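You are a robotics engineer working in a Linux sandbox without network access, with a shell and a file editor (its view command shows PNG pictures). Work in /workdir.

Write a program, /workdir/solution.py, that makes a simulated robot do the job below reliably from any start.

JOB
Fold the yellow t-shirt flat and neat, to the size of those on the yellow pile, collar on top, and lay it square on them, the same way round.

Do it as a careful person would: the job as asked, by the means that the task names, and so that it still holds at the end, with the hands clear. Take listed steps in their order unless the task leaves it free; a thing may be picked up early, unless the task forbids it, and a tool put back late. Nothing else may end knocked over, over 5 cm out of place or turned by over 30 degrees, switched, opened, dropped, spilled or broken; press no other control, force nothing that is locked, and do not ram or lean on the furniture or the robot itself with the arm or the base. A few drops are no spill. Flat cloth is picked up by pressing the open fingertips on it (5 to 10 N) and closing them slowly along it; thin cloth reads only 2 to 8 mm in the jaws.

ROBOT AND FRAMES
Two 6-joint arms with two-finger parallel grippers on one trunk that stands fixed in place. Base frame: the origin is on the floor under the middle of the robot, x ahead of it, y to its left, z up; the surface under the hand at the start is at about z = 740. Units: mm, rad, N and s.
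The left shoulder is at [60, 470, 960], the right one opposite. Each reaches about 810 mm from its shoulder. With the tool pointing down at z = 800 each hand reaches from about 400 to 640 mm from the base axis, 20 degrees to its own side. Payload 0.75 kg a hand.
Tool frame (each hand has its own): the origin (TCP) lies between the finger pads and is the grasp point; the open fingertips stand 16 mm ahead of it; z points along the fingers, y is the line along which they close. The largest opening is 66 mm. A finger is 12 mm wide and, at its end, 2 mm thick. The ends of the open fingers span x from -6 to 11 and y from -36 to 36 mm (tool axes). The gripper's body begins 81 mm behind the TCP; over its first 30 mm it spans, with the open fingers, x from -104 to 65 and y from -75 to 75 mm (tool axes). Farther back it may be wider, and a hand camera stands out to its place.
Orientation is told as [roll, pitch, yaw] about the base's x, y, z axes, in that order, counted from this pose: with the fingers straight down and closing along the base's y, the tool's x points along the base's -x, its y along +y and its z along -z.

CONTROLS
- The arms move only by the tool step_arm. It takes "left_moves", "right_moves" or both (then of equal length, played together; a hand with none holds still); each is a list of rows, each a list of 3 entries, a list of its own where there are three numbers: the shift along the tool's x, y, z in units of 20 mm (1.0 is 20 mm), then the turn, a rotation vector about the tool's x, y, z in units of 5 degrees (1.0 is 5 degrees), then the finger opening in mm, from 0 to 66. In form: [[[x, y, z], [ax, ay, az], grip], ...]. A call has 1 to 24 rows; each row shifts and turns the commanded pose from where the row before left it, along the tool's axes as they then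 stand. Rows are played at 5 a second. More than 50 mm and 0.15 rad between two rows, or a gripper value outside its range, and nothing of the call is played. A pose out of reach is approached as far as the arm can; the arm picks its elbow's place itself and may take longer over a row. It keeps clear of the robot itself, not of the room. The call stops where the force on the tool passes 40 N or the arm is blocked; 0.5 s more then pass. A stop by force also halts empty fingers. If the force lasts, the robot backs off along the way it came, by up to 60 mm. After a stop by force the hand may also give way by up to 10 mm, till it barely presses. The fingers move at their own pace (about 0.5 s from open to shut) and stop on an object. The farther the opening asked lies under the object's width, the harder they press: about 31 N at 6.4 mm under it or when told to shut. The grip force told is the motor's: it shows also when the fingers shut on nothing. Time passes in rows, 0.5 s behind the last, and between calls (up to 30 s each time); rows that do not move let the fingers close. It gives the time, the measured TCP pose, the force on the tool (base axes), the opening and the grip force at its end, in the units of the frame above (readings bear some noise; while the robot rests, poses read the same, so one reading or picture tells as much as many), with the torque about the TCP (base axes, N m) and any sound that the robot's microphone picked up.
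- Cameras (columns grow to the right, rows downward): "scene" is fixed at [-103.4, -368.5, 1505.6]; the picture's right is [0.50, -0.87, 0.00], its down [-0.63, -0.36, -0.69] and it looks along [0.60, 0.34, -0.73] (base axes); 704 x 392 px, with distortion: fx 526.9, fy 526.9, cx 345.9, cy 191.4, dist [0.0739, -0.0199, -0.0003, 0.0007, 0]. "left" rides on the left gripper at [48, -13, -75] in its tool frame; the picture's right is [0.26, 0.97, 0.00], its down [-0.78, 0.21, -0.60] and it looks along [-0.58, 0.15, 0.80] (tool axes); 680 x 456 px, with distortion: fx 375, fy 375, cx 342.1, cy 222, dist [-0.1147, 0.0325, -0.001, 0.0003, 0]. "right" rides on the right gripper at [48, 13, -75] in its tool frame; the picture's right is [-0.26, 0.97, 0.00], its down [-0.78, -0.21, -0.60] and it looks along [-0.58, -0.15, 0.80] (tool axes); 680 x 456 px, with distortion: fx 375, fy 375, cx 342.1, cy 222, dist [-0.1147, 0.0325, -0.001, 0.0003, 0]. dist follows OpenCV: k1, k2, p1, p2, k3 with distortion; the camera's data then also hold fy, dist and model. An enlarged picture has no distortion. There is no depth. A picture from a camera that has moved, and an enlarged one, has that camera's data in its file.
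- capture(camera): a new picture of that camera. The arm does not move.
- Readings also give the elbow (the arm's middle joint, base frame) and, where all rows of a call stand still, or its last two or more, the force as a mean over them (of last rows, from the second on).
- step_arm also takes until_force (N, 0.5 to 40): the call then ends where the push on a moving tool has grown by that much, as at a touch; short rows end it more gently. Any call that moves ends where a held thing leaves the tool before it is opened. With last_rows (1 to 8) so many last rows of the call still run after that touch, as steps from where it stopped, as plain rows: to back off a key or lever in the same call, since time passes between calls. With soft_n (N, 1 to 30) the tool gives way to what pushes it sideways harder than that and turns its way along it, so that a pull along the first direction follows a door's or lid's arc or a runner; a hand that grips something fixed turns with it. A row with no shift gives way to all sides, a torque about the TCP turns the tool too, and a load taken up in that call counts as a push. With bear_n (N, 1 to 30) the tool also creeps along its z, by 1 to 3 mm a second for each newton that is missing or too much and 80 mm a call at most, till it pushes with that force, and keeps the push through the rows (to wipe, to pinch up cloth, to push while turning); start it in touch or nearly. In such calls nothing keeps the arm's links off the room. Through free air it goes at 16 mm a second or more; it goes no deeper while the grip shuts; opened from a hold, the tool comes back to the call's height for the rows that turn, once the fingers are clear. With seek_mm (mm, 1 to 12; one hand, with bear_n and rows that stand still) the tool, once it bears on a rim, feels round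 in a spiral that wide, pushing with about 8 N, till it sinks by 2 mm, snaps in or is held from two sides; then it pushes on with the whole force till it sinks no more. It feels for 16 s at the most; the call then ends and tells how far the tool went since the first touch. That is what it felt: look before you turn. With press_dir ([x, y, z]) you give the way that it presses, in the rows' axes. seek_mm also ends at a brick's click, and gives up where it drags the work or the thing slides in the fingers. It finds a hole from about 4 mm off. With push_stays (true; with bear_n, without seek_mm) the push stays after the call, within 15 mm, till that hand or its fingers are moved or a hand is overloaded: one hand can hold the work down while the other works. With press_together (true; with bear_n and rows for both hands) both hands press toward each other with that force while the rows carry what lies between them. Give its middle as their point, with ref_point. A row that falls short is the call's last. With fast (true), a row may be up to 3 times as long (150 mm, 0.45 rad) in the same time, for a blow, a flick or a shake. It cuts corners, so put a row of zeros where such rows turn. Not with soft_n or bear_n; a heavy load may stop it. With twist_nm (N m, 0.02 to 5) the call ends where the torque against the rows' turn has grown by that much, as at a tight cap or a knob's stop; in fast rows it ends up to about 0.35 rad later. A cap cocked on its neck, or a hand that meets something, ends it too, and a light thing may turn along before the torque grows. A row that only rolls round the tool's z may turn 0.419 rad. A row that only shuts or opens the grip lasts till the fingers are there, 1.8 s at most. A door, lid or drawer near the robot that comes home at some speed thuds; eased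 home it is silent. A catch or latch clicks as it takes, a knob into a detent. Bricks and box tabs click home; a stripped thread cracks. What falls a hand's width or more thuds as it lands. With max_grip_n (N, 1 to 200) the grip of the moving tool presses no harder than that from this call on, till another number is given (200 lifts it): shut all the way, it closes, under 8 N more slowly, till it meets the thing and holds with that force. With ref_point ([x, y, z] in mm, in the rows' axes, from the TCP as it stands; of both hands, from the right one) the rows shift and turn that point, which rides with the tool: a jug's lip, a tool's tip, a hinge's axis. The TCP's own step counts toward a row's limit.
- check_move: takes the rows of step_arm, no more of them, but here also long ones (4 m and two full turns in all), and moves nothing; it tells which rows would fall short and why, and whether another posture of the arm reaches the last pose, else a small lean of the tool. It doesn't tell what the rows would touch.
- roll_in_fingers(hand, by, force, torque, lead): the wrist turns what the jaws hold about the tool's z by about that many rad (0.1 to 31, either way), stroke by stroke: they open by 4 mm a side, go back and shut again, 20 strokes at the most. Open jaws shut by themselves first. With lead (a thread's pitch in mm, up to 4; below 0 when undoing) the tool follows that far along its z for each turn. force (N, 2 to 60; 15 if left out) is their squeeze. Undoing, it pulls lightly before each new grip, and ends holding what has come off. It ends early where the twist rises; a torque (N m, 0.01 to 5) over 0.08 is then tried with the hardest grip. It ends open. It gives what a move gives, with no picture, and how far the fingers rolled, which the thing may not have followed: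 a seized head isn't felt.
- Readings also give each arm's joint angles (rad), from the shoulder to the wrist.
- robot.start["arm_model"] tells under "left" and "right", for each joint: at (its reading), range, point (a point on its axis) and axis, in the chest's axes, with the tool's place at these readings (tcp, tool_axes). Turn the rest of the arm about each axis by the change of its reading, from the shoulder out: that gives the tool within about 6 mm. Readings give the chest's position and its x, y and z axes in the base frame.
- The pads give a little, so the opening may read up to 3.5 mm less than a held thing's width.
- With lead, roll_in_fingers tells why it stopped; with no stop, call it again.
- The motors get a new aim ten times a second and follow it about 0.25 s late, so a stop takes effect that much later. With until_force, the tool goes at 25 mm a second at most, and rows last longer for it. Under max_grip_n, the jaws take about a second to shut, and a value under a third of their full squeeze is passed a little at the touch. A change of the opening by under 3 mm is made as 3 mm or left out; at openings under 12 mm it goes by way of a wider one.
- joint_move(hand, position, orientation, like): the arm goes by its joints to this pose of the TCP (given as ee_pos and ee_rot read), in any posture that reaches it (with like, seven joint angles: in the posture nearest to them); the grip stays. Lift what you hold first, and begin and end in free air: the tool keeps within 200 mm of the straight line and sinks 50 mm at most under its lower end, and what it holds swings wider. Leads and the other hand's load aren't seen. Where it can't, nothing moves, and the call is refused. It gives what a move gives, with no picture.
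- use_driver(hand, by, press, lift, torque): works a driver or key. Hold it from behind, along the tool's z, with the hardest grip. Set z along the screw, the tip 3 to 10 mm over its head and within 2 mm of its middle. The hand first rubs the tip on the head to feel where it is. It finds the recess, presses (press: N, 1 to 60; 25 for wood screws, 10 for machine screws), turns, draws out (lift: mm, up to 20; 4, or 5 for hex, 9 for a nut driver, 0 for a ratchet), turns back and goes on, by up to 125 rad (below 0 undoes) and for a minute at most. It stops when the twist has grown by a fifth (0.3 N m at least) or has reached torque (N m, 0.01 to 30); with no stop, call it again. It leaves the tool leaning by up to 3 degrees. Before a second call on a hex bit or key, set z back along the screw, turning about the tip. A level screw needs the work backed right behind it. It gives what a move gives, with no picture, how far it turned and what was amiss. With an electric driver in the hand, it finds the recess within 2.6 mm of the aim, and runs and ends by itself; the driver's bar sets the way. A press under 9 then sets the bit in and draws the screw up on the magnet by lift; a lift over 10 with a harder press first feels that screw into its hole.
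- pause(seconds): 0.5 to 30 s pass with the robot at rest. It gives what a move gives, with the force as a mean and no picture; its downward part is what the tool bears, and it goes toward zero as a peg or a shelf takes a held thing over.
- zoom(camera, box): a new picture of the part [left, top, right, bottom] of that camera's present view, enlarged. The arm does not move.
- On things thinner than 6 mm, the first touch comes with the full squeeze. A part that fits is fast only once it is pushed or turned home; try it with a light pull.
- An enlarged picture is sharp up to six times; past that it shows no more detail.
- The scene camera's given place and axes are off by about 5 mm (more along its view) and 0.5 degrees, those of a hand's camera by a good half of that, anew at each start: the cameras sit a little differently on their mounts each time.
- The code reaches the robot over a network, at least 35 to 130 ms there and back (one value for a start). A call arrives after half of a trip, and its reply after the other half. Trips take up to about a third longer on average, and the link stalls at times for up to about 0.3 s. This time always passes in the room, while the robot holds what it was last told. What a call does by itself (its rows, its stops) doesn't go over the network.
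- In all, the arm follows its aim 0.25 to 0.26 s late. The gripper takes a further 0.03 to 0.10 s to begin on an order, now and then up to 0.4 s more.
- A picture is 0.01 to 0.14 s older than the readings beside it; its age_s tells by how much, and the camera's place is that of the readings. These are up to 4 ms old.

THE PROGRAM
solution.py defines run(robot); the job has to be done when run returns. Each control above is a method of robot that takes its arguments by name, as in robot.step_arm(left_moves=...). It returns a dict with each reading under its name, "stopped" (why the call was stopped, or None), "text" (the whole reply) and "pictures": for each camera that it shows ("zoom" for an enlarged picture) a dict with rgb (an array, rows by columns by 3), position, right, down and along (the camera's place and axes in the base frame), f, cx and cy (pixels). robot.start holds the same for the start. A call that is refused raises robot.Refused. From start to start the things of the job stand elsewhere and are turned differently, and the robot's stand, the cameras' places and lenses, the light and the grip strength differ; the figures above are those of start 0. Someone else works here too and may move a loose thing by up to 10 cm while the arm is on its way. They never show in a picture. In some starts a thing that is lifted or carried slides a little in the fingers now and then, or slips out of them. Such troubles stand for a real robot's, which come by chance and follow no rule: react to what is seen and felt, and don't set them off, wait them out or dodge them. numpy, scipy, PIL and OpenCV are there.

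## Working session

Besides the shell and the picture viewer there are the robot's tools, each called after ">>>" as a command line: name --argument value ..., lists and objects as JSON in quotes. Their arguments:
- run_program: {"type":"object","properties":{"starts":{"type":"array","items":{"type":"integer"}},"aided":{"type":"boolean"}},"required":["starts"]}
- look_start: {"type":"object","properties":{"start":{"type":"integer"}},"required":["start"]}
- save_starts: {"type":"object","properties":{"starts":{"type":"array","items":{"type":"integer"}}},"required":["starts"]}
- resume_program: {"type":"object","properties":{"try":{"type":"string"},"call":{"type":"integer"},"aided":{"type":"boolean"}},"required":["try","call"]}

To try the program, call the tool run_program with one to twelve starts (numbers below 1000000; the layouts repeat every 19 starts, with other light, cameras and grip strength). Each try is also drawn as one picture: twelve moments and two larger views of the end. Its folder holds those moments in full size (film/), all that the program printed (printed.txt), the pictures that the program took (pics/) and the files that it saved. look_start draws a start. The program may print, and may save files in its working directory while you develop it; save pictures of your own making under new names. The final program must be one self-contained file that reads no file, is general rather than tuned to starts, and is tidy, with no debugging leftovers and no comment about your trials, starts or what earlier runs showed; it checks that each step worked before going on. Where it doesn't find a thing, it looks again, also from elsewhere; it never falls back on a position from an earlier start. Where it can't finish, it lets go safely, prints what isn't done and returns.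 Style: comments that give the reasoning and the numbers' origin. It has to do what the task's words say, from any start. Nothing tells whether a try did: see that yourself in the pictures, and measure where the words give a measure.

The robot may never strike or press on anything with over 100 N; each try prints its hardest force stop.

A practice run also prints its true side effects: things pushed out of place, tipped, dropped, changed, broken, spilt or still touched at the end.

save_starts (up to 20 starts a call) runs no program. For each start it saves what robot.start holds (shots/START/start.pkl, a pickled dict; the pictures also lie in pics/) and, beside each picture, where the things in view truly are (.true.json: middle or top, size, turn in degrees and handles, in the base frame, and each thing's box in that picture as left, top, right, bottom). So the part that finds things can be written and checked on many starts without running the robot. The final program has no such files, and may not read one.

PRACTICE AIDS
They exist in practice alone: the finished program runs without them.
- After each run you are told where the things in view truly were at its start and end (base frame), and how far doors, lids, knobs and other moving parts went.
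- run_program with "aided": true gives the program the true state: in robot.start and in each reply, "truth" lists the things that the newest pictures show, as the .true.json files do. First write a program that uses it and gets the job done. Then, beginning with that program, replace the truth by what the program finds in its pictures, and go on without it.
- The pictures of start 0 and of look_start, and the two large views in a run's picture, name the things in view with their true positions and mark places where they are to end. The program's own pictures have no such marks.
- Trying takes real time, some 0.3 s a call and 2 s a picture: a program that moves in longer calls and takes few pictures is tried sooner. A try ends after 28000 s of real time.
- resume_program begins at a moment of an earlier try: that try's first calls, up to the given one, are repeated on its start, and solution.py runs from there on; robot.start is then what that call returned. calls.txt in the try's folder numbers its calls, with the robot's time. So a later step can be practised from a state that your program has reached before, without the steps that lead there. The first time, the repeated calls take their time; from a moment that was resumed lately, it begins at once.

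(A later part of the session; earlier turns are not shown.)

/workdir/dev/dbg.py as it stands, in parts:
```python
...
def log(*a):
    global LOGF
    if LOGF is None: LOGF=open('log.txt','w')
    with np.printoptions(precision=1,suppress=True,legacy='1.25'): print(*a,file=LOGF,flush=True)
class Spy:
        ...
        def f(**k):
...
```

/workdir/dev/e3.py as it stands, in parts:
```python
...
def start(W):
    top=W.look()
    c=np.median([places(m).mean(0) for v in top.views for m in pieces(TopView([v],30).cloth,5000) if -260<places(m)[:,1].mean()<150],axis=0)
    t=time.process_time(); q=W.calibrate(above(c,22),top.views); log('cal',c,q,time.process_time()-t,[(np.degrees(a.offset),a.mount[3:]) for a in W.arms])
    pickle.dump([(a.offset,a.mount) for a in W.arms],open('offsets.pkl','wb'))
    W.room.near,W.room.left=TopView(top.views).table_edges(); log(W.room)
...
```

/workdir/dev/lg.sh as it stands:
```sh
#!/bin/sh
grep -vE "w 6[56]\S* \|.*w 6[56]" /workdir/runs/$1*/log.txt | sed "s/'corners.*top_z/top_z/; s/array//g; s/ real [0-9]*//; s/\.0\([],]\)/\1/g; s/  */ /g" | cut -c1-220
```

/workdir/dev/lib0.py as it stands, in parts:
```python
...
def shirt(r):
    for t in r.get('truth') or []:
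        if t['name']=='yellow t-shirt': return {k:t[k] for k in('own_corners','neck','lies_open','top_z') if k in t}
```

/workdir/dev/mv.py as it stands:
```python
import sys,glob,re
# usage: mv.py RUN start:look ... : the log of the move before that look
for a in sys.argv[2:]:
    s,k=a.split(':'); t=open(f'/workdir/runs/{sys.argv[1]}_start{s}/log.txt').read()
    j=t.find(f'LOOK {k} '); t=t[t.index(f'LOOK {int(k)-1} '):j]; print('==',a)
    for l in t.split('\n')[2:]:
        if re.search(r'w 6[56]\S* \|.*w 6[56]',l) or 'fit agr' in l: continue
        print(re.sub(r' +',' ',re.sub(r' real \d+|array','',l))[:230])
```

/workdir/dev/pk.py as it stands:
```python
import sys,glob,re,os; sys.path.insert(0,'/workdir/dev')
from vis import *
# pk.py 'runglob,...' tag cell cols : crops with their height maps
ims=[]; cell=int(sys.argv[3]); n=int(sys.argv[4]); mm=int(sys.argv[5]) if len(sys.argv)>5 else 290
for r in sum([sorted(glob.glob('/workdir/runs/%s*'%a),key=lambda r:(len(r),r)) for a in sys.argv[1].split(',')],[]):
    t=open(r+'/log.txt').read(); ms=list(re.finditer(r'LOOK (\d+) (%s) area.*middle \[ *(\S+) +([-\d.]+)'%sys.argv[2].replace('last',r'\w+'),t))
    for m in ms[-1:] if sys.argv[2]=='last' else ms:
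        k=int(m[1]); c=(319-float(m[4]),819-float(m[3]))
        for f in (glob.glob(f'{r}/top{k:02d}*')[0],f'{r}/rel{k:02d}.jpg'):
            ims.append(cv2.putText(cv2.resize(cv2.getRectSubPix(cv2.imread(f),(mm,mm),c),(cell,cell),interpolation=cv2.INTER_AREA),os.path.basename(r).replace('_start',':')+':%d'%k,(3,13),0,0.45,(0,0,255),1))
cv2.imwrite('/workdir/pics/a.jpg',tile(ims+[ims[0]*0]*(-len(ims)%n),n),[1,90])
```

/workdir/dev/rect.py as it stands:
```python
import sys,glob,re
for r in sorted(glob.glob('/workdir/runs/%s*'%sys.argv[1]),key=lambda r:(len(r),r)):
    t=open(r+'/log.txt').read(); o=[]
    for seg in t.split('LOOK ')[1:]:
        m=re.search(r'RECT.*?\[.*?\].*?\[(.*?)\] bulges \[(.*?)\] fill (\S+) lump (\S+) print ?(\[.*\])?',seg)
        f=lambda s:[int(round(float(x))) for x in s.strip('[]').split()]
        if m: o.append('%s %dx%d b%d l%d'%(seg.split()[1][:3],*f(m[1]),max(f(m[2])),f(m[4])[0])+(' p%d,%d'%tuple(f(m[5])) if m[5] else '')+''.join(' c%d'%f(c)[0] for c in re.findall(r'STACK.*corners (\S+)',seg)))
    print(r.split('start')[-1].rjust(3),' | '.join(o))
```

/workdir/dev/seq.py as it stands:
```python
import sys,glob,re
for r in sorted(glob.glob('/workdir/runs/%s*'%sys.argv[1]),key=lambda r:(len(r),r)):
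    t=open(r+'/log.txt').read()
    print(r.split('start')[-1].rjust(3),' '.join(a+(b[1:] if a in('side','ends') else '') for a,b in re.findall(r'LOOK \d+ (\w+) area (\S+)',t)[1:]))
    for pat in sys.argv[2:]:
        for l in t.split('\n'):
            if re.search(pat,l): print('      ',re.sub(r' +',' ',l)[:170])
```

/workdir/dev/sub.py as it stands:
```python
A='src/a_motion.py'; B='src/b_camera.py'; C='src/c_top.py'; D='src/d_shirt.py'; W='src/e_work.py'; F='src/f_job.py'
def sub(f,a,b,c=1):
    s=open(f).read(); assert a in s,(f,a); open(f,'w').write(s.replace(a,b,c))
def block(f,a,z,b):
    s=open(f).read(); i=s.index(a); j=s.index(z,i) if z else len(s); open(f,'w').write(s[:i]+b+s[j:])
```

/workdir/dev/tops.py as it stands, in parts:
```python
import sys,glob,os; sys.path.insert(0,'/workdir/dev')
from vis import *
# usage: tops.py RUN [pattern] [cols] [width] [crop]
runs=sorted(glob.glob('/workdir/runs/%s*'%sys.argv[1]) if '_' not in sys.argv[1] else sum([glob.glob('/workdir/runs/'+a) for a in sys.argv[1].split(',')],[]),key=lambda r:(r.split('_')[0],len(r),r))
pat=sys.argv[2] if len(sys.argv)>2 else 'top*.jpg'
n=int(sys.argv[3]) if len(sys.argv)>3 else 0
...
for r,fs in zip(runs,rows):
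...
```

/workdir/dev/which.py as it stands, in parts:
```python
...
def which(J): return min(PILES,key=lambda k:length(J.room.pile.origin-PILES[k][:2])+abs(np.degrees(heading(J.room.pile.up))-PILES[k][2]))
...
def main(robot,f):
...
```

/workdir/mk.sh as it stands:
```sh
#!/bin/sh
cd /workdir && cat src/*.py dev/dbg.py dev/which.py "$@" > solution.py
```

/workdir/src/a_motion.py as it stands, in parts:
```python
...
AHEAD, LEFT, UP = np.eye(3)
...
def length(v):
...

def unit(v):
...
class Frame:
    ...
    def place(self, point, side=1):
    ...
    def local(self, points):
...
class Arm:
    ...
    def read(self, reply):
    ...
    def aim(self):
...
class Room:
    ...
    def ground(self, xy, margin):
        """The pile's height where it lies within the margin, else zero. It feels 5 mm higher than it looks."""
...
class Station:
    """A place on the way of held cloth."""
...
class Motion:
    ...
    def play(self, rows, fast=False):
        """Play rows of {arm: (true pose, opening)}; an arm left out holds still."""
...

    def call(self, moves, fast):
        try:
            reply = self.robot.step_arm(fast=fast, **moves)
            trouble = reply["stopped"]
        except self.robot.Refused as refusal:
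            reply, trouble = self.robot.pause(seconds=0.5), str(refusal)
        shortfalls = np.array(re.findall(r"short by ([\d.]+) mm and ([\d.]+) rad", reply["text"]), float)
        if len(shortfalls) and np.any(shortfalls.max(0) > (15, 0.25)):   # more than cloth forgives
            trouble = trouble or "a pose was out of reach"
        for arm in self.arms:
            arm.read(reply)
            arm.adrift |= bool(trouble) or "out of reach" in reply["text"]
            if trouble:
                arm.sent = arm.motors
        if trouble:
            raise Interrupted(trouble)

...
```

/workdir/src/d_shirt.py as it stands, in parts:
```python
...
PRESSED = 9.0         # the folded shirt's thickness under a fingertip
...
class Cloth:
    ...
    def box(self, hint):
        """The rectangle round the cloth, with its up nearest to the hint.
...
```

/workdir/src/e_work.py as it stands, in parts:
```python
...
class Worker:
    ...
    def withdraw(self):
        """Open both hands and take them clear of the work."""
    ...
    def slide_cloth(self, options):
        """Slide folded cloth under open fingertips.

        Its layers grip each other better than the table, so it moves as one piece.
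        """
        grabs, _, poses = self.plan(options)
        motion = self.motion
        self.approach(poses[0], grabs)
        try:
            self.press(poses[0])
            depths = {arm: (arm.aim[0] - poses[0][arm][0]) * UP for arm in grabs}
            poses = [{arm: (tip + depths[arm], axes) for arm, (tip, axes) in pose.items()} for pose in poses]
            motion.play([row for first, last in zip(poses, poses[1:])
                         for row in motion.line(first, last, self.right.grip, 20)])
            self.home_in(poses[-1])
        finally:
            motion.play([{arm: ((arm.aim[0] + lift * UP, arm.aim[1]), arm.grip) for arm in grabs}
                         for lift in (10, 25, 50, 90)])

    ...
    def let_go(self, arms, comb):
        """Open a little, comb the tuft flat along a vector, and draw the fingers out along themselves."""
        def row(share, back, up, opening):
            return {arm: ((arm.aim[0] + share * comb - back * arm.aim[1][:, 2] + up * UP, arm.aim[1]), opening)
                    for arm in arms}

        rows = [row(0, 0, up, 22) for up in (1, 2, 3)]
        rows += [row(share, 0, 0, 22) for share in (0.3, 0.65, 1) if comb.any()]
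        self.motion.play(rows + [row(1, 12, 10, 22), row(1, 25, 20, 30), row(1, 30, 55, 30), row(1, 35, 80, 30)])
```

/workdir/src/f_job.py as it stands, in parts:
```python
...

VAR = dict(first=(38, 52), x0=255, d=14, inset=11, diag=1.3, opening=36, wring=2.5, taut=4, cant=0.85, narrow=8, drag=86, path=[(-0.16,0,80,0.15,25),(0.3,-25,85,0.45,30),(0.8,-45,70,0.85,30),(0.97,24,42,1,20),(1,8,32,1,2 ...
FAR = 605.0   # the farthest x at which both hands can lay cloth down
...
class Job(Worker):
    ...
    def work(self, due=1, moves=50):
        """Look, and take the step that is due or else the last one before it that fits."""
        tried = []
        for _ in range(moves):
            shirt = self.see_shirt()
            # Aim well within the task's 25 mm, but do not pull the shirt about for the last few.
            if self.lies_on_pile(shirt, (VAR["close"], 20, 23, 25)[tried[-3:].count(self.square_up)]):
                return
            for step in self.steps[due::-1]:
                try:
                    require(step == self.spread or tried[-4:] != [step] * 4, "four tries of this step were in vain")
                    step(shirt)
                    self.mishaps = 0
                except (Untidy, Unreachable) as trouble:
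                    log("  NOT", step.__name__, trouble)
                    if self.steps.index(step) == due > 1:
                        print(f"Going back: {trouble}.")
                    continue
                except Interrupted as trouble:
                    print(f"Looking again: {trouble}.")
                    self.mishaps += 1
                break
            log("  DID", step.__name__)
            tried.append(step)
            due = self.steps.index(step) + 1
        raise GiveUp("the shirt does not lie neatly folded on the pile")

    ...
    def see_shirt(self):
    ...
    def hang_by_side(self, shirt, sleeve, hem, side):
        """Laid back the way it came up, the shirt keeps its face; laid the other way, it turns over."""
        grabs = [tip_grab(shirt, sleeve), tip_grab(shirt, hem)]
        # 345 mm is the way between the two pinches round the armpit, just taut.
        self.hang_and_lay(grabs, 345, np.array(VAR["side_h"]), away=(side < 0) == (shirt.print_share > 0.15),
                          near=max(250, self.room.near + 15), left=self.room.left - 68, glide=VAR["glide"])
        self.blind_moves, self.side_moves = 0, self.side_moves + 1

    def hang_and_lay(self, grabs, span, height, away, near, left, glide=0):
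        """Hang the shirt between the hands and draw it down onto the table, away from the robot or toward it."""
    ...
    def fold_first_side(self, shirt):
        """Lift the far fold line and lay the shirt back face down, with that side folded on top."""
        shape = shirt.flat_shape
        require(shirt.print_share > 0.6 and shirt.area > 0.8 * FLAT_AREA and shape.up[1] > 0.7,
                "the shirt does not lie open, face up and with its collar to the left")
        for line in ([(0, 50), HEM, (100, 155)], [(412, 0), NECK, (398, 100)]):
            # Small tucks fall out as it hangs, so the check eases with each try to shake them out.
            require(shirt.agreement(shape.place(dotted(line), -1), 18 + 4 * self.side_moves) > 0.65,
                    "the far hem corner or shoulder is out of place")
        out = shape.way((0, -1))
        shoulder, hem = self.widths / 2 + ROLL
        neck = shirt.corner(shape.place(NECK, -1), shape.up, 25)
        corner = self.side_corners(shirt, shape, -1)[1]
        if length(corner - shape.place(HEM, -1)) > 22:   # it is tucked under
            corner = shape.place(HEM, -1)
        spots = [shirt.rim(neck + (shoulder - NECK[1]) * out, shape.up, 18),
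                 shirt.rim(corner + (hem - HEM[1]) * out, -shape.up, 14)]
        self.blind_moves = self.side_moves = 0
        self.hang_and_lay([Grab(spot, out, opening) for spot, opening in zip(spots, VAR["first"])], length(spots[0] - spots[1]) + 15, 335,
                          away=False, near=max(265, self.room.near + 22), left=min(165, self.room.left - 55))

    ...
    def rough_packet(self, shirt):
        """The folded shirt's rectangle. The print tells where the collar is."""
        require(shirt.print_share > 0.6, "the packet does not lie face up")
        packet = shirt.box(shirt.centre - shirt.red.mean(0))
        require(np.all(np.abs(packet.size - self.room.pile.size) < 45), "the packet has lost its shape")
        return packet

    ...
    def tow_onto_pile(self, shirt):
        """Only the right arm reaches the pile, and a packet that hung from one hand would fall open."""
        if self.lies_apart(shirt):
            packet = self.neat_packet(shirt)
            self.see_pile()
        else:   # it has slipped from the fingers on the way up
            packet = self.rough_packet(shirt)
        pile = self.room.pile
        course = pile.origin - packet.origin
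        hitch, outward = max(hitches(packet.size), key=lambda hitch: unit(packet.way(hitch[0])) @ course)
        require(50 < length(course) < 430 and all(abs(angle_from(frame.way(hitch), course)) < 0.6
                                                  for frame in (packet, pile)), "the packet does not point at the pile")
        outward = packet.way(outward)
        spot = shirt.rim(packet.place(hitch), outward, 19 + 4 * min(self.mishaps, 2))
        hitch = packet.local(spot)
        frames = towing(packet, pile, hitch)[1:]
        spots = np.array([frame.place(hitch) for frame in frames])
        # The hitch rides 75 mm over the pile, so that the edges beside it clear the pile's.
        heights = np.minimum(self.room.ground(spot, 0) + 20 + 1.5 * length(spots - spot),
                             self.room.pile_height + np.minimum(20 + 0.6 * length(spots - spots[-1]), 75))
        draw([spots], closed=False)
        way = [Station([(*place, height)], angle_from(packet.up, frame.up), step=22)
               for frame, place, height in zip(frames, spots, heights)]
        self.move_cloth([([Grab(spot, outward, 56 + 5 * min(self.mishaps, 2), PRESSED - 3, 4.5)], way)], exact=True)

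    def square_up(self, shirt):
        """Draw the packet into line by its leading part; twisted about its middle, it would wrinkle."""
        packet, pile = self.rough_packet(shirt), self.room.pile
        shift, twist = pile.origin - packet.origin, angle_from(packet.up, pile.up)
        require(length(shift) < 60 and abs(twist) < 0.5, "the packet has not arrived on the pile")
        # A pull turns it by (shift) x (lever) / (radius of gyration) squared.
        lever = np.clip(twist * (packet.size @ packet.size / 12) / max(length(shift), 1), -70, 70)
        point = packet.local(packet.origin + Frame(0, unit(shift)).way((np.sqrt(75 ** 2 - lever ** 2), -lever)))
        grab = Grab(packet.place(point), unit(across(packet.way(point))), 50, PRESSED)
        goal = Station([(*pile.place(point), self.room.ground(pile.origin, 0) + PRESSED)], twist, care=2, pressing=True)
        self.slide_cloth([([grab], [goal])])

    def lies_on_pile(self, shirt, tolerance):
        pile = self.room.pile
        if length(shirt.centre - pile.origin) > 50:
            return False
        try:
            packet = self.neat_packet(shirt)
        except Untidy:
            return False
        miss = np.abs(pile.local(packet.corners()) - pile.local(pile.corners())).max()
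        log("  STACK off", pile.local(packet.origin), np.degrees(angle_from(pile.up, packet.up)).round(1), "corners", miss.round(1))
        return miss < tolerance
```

```bash
cd /workdir; python3 dev/seq.py 048 | cut -c1-220; python3 dev/rect.py 048; python3 dev/pk.py 048 'squared|towed' 240 8 330
```

```text
 20 drag ends.62 side.92 sideX first side.87 side.90 side.93 first side.86 side.89 side.91 drag ends.59 drag ends.60 side.96 first strip
 41 drag ends.59 side.97 side.99 first strip turned half slid towed squared
 62 drag ends.60 side.97 first strip turned half slid towed squared squared
 82 drag ends.58 side.99 first strip turned half slid towed squared
108 drag ends.63 side.97 side.00 first strip turned half slid towedX towed squared
131 drag ends.62 side.90 side.93 side.96 first side.94 first strip turned half slid towed drag ends.41 ends.81 dragX drag ends.62
148 drag ends.61 side.97 first strip turned half slid towed squared
170 drag ends.63 side.92 side.88 first side.87 side.89 side.93 drag ends.68 ends.69 drag ends.50 side.86 side.87 side.86 drag ends.51 drag
171 drag ends.61 side.00 first side.97 first strip turned half slid towed squaredX
194 drag ends.61 side.96 first strip turned half slid towed squared
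221 drag ends.60 side.95 side.96 first strip turned half slid towed squared
242 drag ends.60 side.98 first strip turned half slid towedX towed squared
 20 str 445x174 b17 l7
 41 str 444x170 b8 l9 | tur 447x166 b9 l8 | hal 223x176 b3 l9 p-147,-17 | sli 223x182 b3 l10 p-151,-21 | tow 222x198 b7 l9 p-149,-16 c19 | squ 222x199 b6 l7 p-146,-14 c18
 62 str 433x179 b5 l9 | tur 435x178 b6 l12 | hal 227x194 b4 l13 p-147,-9 | sli 226x192 b4 l10 p-149,-14 | tow 226x201 b5 l11 p-149,-13 c24 | squ 227x199 b4 l12 p-147,-7 c22 | squ 224x197 b2 l13 p-146,-3 c18
 82 str 439x177 b5 l8 | tur 438x170 b2 l7 | hal 224x181 b3 l13 p-147,-5 | sli 223x186 b4 l14 p-148,-10 | tow 220x196 b4 l14 p-148,-10 c20 | squ 217x199 b4 l12 p-145,-7 c6
108 str 442x167 b5 l7 | tur 441x164 b6 l7 | hal 226x177 b7 l13 p-146,2 | sli 224x183 b6 l7 p-150,0 | tow 220x175 b2 l6 p-146,-6 | tow 220x195 b3 l15 p-141,-10 c14 | squ 218x196 b3 l13 p-139,-9 c14
131 str 430x180 b5 l10 | tur 430x176 b7 l23 | hal 229x204 b3 l13 p-140,-20 | sli 231x203 b2 l10 p-145,-24 | tow 216x225 b10 l16 p-145,23
148 str 440x178 b11 l8 | tur 440x171 b11 l8 | hal 219x174 b4 l16 p-150,-9 | sli 221x176 b2 l14 p-148,-13 | tow 220x189 b2 l15 p-159,-11 c14 | squ 217x190 b4 l16 p-153,-10 c13
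170 
171 str 434x170 b4 l11 | tur 440x166 b4 l13 | hal 221x176 b3 l16 p-145,-16 | sli 220x174 b2 l11 p-145,-19 | tow 219x190 b7 l14 p-152,-25 c40 | squ 217x188 b5 l14 p-148,-22 c12
194 str 439x168 b3 l11 | tur 437x168 b4 l10 | hal 226x185 b5 l13 p-145,-7 | sli 224x182 b3 l8 p-149,-6 | tow 226x188 b4 l12 p-157,-14 c18 | squ 230x188 b3 l10 p-158,-13 c15
221 str 432x166 b4 l8 | tur 425x168 b3 l12 | hal 223x179 b5 l15 p-137,0 | sli 228x177 b3 l16 p-143,3 | tow 233x193 b4 l10 p-153,-5 c15 | squ 229x188 b2 l10 p-145,2 c11
242 str 432x179 b4 l14 | tur 435x176 b6 l16 | hal 222x184 b2 l11 p-146,-10 | sli 222x186 b2 l14 p-144,-12 | tow 217x188 b2 l15 p-147,-16 | tow 220x202 b5 l13 p-159,-26 c20 | squ 219x202 b4 l13 p-152,-22 c15
```

View /workdir/pics/a.jpg

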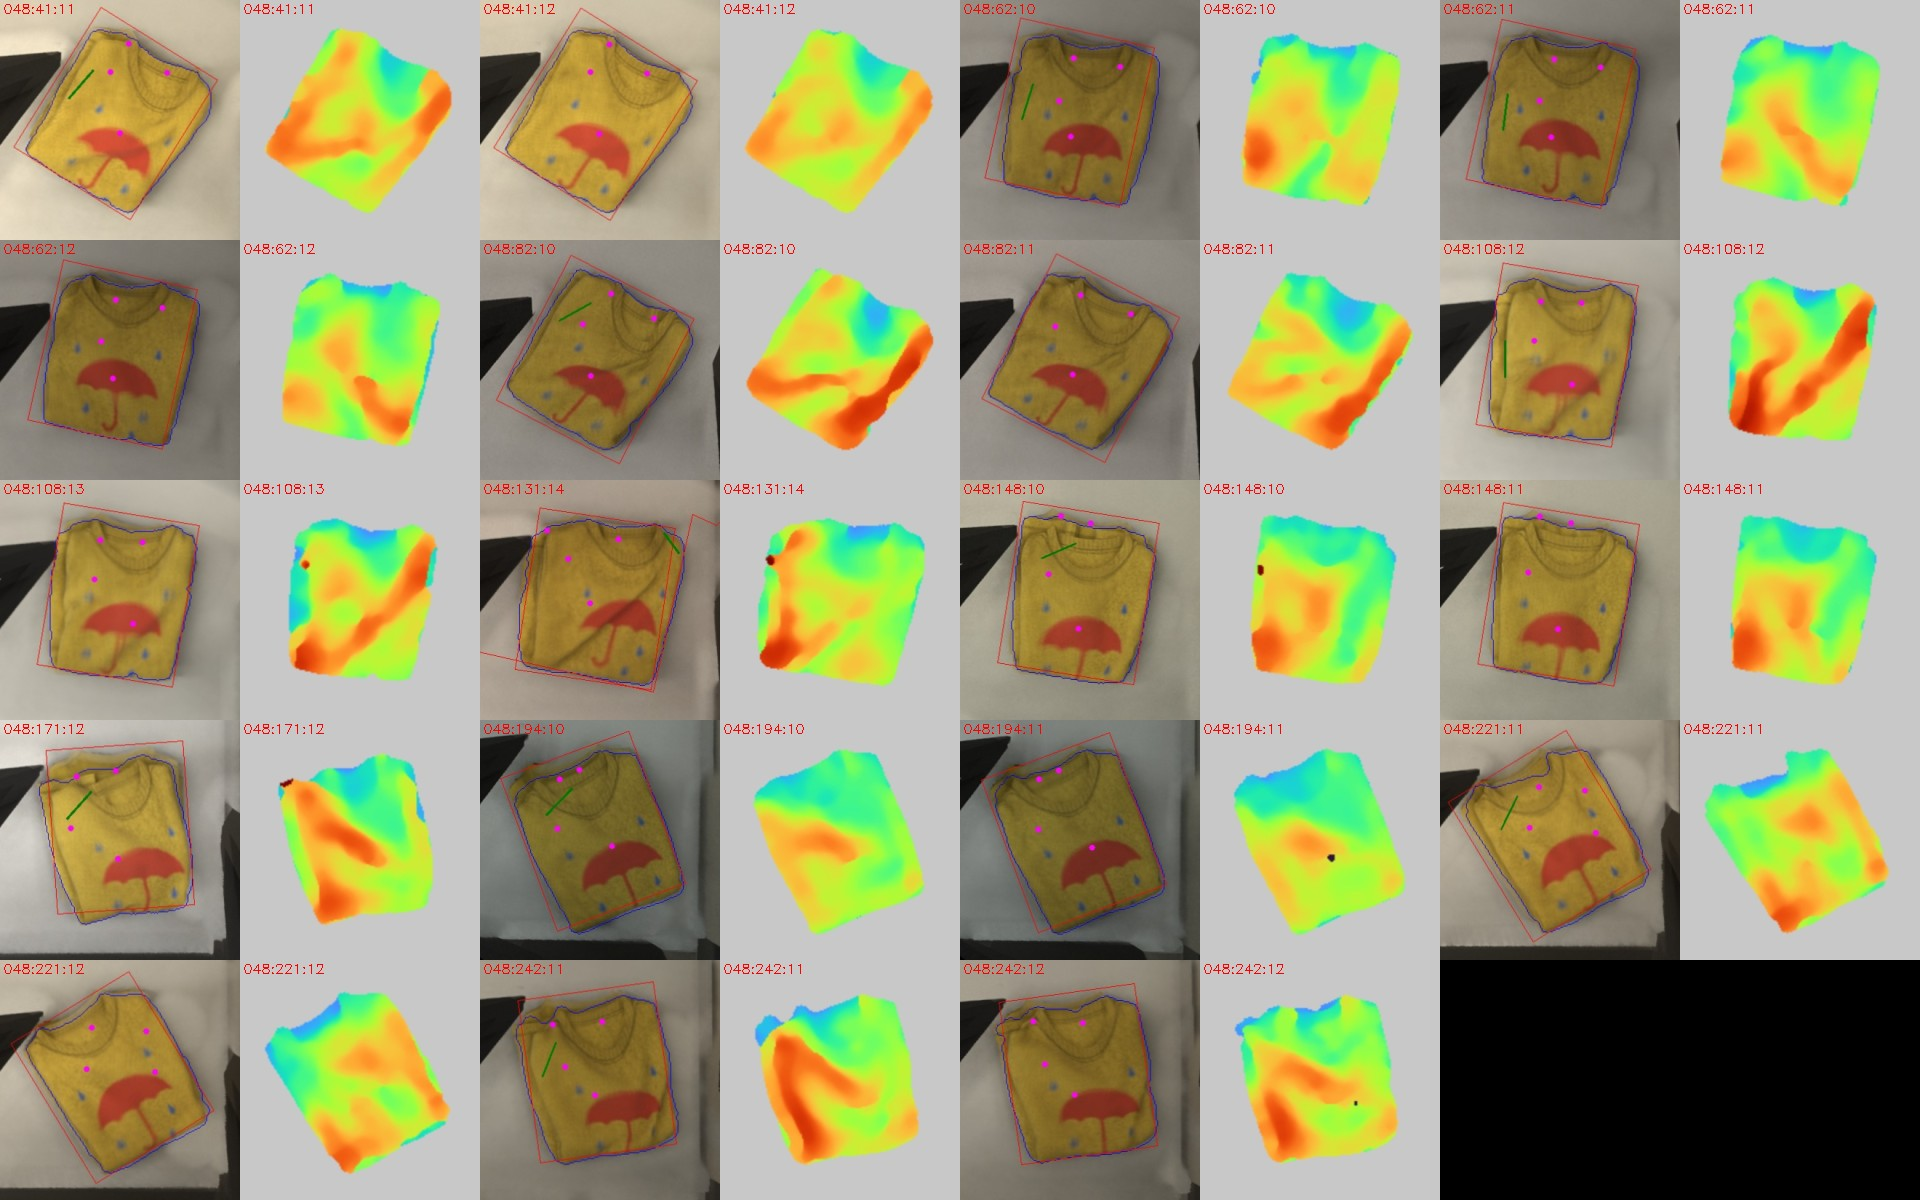

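```bash
cd /workdir && for r in runs/047* runs/048*; do echo -n "${r##*start}:"; grep -h "STACK" $r/log.txt | sed 's/STACK off//; s/corners.*/>/; s/  */ /g' | tr -d '\n'; echo; done; python3 dev/tops.py 048_start20,048_start131,048_start170,048_start171 'top*_side*.jpg,top*_first.jpg' 8 1920
```

```text
1:
10: [-17.9 5. ] 6.9 > [-3.6 4.7] 1.4 >
11: [-16.6 -7.6] 1.0 > [-10.9 -4.9] -1.2 >
15: [ -8.4 -10.3] -3.0 > [-4.6 -6. ] -4.6 > [-3.5 -4.1] -4.6 >
16: [-12.7 -3.5] 1.6 > [-10. -2.2] 0.8 >
18:
2: [-6.1 -5.8] -0.0 > [-5.1 -4.3] -0.4 >
3:
5: [-7. -6.5] 7.6 > [-4.3 -4.1] 4.5 >
7: [ 2.8 -6.1] -3.4 > [ 0.6 -1.6] -1.2 >
8: [-8.7 0.4] 4.6 > [-6.1 1.9] 1.2 >
9: [-16.8 3. ] 6.3 > [-4. 3.5] 2.1 >
108: [-4.7 -4.6] 3.2 > [-5.2 -3.3] 2.9 >
131:
148: [-9.9 -4.6] 0.9 > [-9.1 -3.1] 0.0 >
170:
171: [-19.6 2.1] 9.3 > [-6.6 3.7] -0.7 >
194: [-13.5 -3.4] 1.7 > [-9.9 -3. ] 1.3 >
20:
221: [-7.3 -8.9] -2.1 > [-6.1 -7.5] -1.3 >
242: [-10.1 -2.7] 4.3 > [-7.5 -0.8] 2.3 >
41: [ -3.7 -12.8] 0.9 > [ -2.6 -12. ] 0.5 >
62: [ -5. -14.4] 2.0 > [ -2.6 -12.7] 2.3 > [ -1.7 -10.7] 1.8 >
82: [ 4.5 -8.2] -4.9 > [-0.7 -1.1] -0.5 >
31
```

View /workdir/pics/a.jpg

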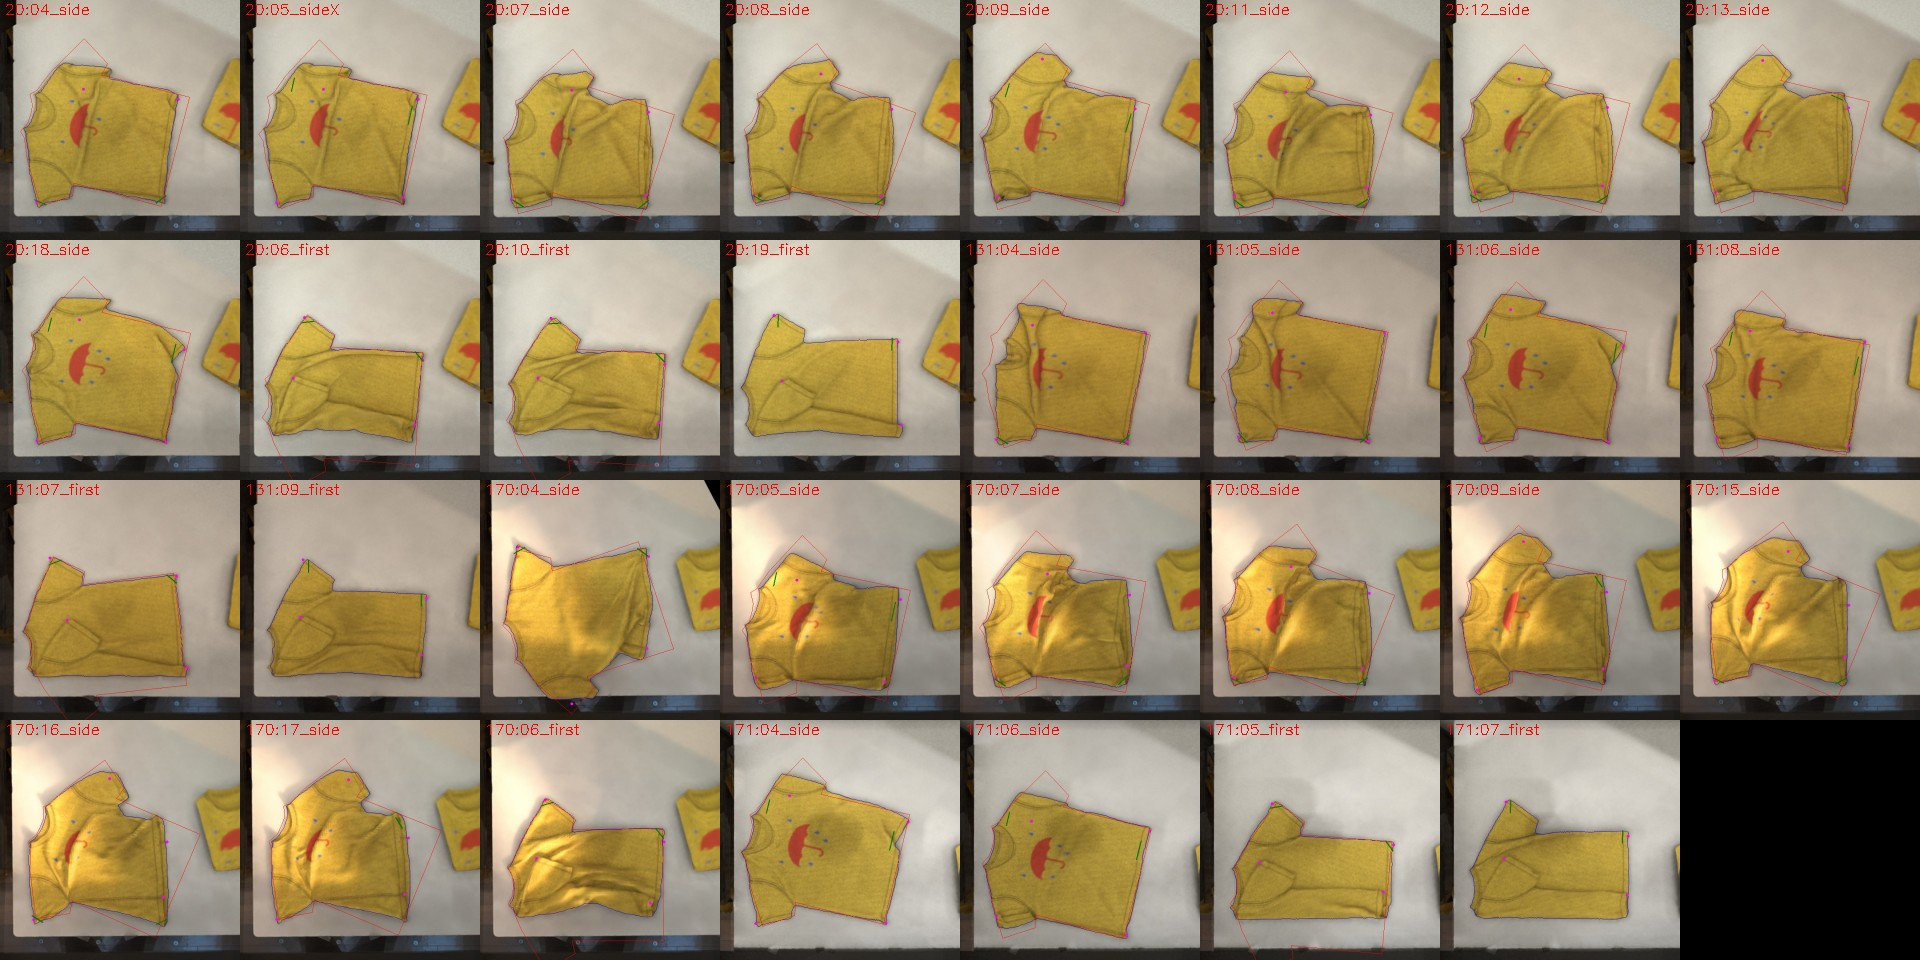

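```bash
cd /workdir && python3 - <<'E'
import re,glob
for r in sorted(glob.glob('/workdir/runs/04[78]*')):
    t=open(r+'/log.txt').read()
    for m in re.finditer(r'LOOK (\d+) first area (\S+)',t):
        to=eval(re.findall(r' to (\[\[.*)',t[:m.start()])[-1]); f=re.search(r'first side lump (\S+) (\S+) (\[.*?\])',t[m.start():])
        print(r.split('start')[-1],to[0][1]-to[1][1],'l%.0f c%.0f'%(float(f[1]),float(f[2])),re.sub(r'\.\d*','',f[3]),end='; ')
exec(open('dev/sub.py').read())
sub(F,"length(spots[0] - spots[1]) + 15, 335","VAR['fspan'], 335")
sub(F,"self.hang_and_lay(grabs, 345,","self.hang_and_lay(grabs, VAR['span'],")
sub(F,"VAR = dict(","VAR = dict(span=333, fspan=385, ride=75, ")
sub(F,'''        """The folded shirt's rectangle. The print tells where the collar is."""''','''        """The folded shirt's rectangle. Its collar points ahead at first and is then turned as the pile lies."""''')
sub(F,"shirt.box(shirt.centre - shirt.red.mean(0))","shirt.box(AHEAD[:2] + self.room.pile.up)")
sub(F,"        hitch = packet.local(spot)\n","        hitch = packet.local(spot - 10 * outward)   # the pinch gathers up this much of it\n")
sub(F,"- spots[-1]), 75))","- spots[-1]), VAR['ride']))")
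sub(F,'''        goal = Station([(*pile.place(point), self.room.ground(pile.origin, 0) + PRESSED)], twist, care=2, pressing=True)
''','''        end = pile.place(point) + 7 * unit(pile.place(point) - grab.spot)   # the layers give this much before it slides
        goal = Station([(*end, self.room.ground(pile.origin, 0) + PRESSED)], twist, care=2, pressing=True)
''')
E
echo; python3 dev/mv.py 048 20:5 171:13 | grep -E "^ #|stopped" | cut -c1-170
```

```text
1 382 l13 c6 [8 8]; 10 377 l11 c8 [16  6]; 11 364 l12 c13 [17 13]; 15 384 l12 c4 [24  4]; 16 385 l11 c6 [10  5]; 18 383 l9 c6 [16  4]; 2 391 l11 c4 [10 13 ]; 3 367 l12 c3 [9 5]; 3 396 l9 c3 [ 8 15]; 5 365 l20 c17 [15 15]; 7 374 l14 c4 [19  5]; 8 373 l14 c8 [9 6]; 9 366 l13 c3 [ 8 12]; 108 386 l8 c4 [9 2 ]; 131 376 l11 c4 [31  38]; 131 368 l14 c13 [13 22]; 148 384 l9 c6 [9 4]; 170 352 l20 c37 [17 18]; 171 369 l14 c3 [ 6 34]; 171 386 l8 c3 [8 3]; 194 374 l9 c4 [11  1]; 20 349 l19 c23 [14  7]; 20 360 l18 c23 [24  14]; 20 364 l13 c18 [14 22]; 221 362 l13 c3 [9 6]; 242 372 l15 c4 [ 6 10]; 41 380 l9 c5 [ 8 15]; 62 366 l15 c17 [ 7 10]; 82 378 l14 c5 [8 2]; 
 #110 rows 17 t 145.1 | l at [244 168 818] err [ 1 0 -2] F [ 3 -6 -2] w 34.0 | r at [ 254 -162 823] err [3 2 3] F [1 1 2] w 33.8
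 #111 rows 2 t 146.0 | l at [245 165 771] err [ 2 -3 6] F [ 1 -2 3] w 34.0 | r at [ 255 -161 768] err [3 2 3] F [2 2 2] w 33.8
 #113 rows 3 t 147.3 | l at [243 167 739] err [ 2 -4 5] F [0 0 2] w 34.0 | r at [ 253 -164 741] err [5 2 4] F [1 1 2] w 33.8
 #114 rows 1 t 148.1 | l at [243 167 738] err [ 2 -4 7] F [ 0 1 12] w 34.2 | r at [ 253 -164 740] err [5 2 5] F [0 0 7] w 33.7
 #115 rows 8 t 149.6 | l at [246 174 738] err [6 3 5] F [0 0 3] w 3.9 | r at [ 250 -162 739] err [2 4 3] F [0 2 5] w 4.8
 > stopped in row 5 (left hand): the force on the tool passed its limit at 40 N (the readings are from after the stop); the commanded pose is now the measured one
 #116 rows 7 t 151.6 | l at [249 176 845] err [-3 5 -8] F [ 0 1 -4] w 29.9 | r at [ 252 -163 844] err [ -3 -4 -10] F [ 0 0 -4] w 29.8
INTERRUPTED hang_by_side stopped in row 5 (left hand): the force on the tool passed its limit at 40 N (the readings are from after the stop); the commanded pose is now th
 #270 rows 14 t 375.9 | l at [ 372 402 1158] err [ 2 2 -2] F [ 3 -1 2] w 66.0 | r at [ 395 -398 874] err [1 3 5] F [2 1 3] w 50.0
 #271 rows 2 t 376.9 | l at [ 372 402 1158] err [ 2 2 -2] F [ 4 -2 3] w 66.0 | r at [ 396 -397 820] err [2 4 6] F [2 0 3] w 50.0
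 #273 rows 3 t 378.2 | l at [ 372 402 1158] err [ 2 2 -2] F [ 2 -1 2] w 66.0 | r at [ 396 -399 790] err [3 5 7] F [0 0 7] w 50.2
 #274 rows 1 t 379.0 | l at [ 372 402 1158] err [ 2 2 -2] F [ 3 -1 2] w 66.0 | r at [ 396 -399 789] err [3 5 8] F [-1 -1 13] w 50.2
 #275 rows 2 t 380.5 | l at [ 372 402 1158] err [ 2 2 -2] F [2 0 2] w 66.0 | r at [ 416 -400 787] err [-7 10 7] F [-15 0 18] w 50.3
 #276 rows 1 t 381.2 | l at [ 372 402 1158] err [ 2 2 -2] F [2 0 1] w 66.0 | r at [ 425 -404 787] err [-5 16 7] F [-13 4 15] w 50.5
 #277 rows 1 t 382.0 | l at [ 372 402 1158] err [ 2 2 -2] F [ 2 -2 2] w 66.0 | r at [ 426 -405 787] err [-1 20 7] F [-5 4 16] w 50.5
 #278 rows 4 t 383.8 | l at [ 372 402 1159] err [ 2 2 -2] F [-2 1 -4] w 66.0 | r at [ 421 -421 826] err [ -6 4 -45] F [1 0 0] w 49.6
 > stopped in row 4 (right hand): the held thing left the tool; the commanded pose is now the measured one
INTERRUPTED square_up stopped in row 4 (right hand): the held thing left the tool; the commanded pose is now the measured one
```

```bash
cd /workdir && python3 - <<'E'
exec(open('dev/sub.py').read())
sub(A,'''    def call(self, moves, fast):''','''    def retreat(self, rows):
        """Play rows that lead away from the work. Cloth that drops off the fingers ends a call; then go on."""
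        for _ in range(2):
            with suppress(Interrupted):
                return self.play(rows)
            rows = rows[-1:]
        return self.play(rows)

    def call(self, moves, fast):''')
sub(W,"            motion.play([{arm: ((arm.aim[0] + lift * UP, arm.aim[1]), arm.grip) for arm in grabs}\n                         for","            motion.retreat([{arm: ((arm.aim[0] + lift * UP, arm.aim[1]), arm.grip) for arm in grabs}\n                            for")
sub(W,"self.motion.play(rows + [row(1, 12","self.motion.retreat(rows + [row(1, 12")
sub(F,'''            shirt = self.see_shirt()
''','''            try:
                shirt = self.see_shirt()
            except Interrupted as trouble:
                print(f"Looking again: {trouble}.")
                self.withdraw()
                shirt = self.see_shirt()
''')
sub(F,'''                    if self.steps.index(step) == due > 1:''','''                    if self.steps.index(step) == due > 1 and not self.mishaps:''')
E
cat > dev/h1.py <<'E'
def go(J):
    n=which(J); R=np.random.default_rng(int(abs(J.right.offset[3])*1e7))
    VAR.update(lax=6,close=12,span=R.choice([323,334]),ride=R.choice([50,75])); log('VAR',n,VAR['span'],VAR['ride'])
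    J.work(moves=16)
def run(robot): main(robot,go)
E
./mk.sh dev/h1.py; python3 -c "print([19*k+l for k,l in zip(range(20,32),(1,17,18,5,11,8,1,17,18,9,7,10))])"
```

```text
[381, 416, 436, 442, 467, 483, 495, 530, 550, 560, 577, 599]
```

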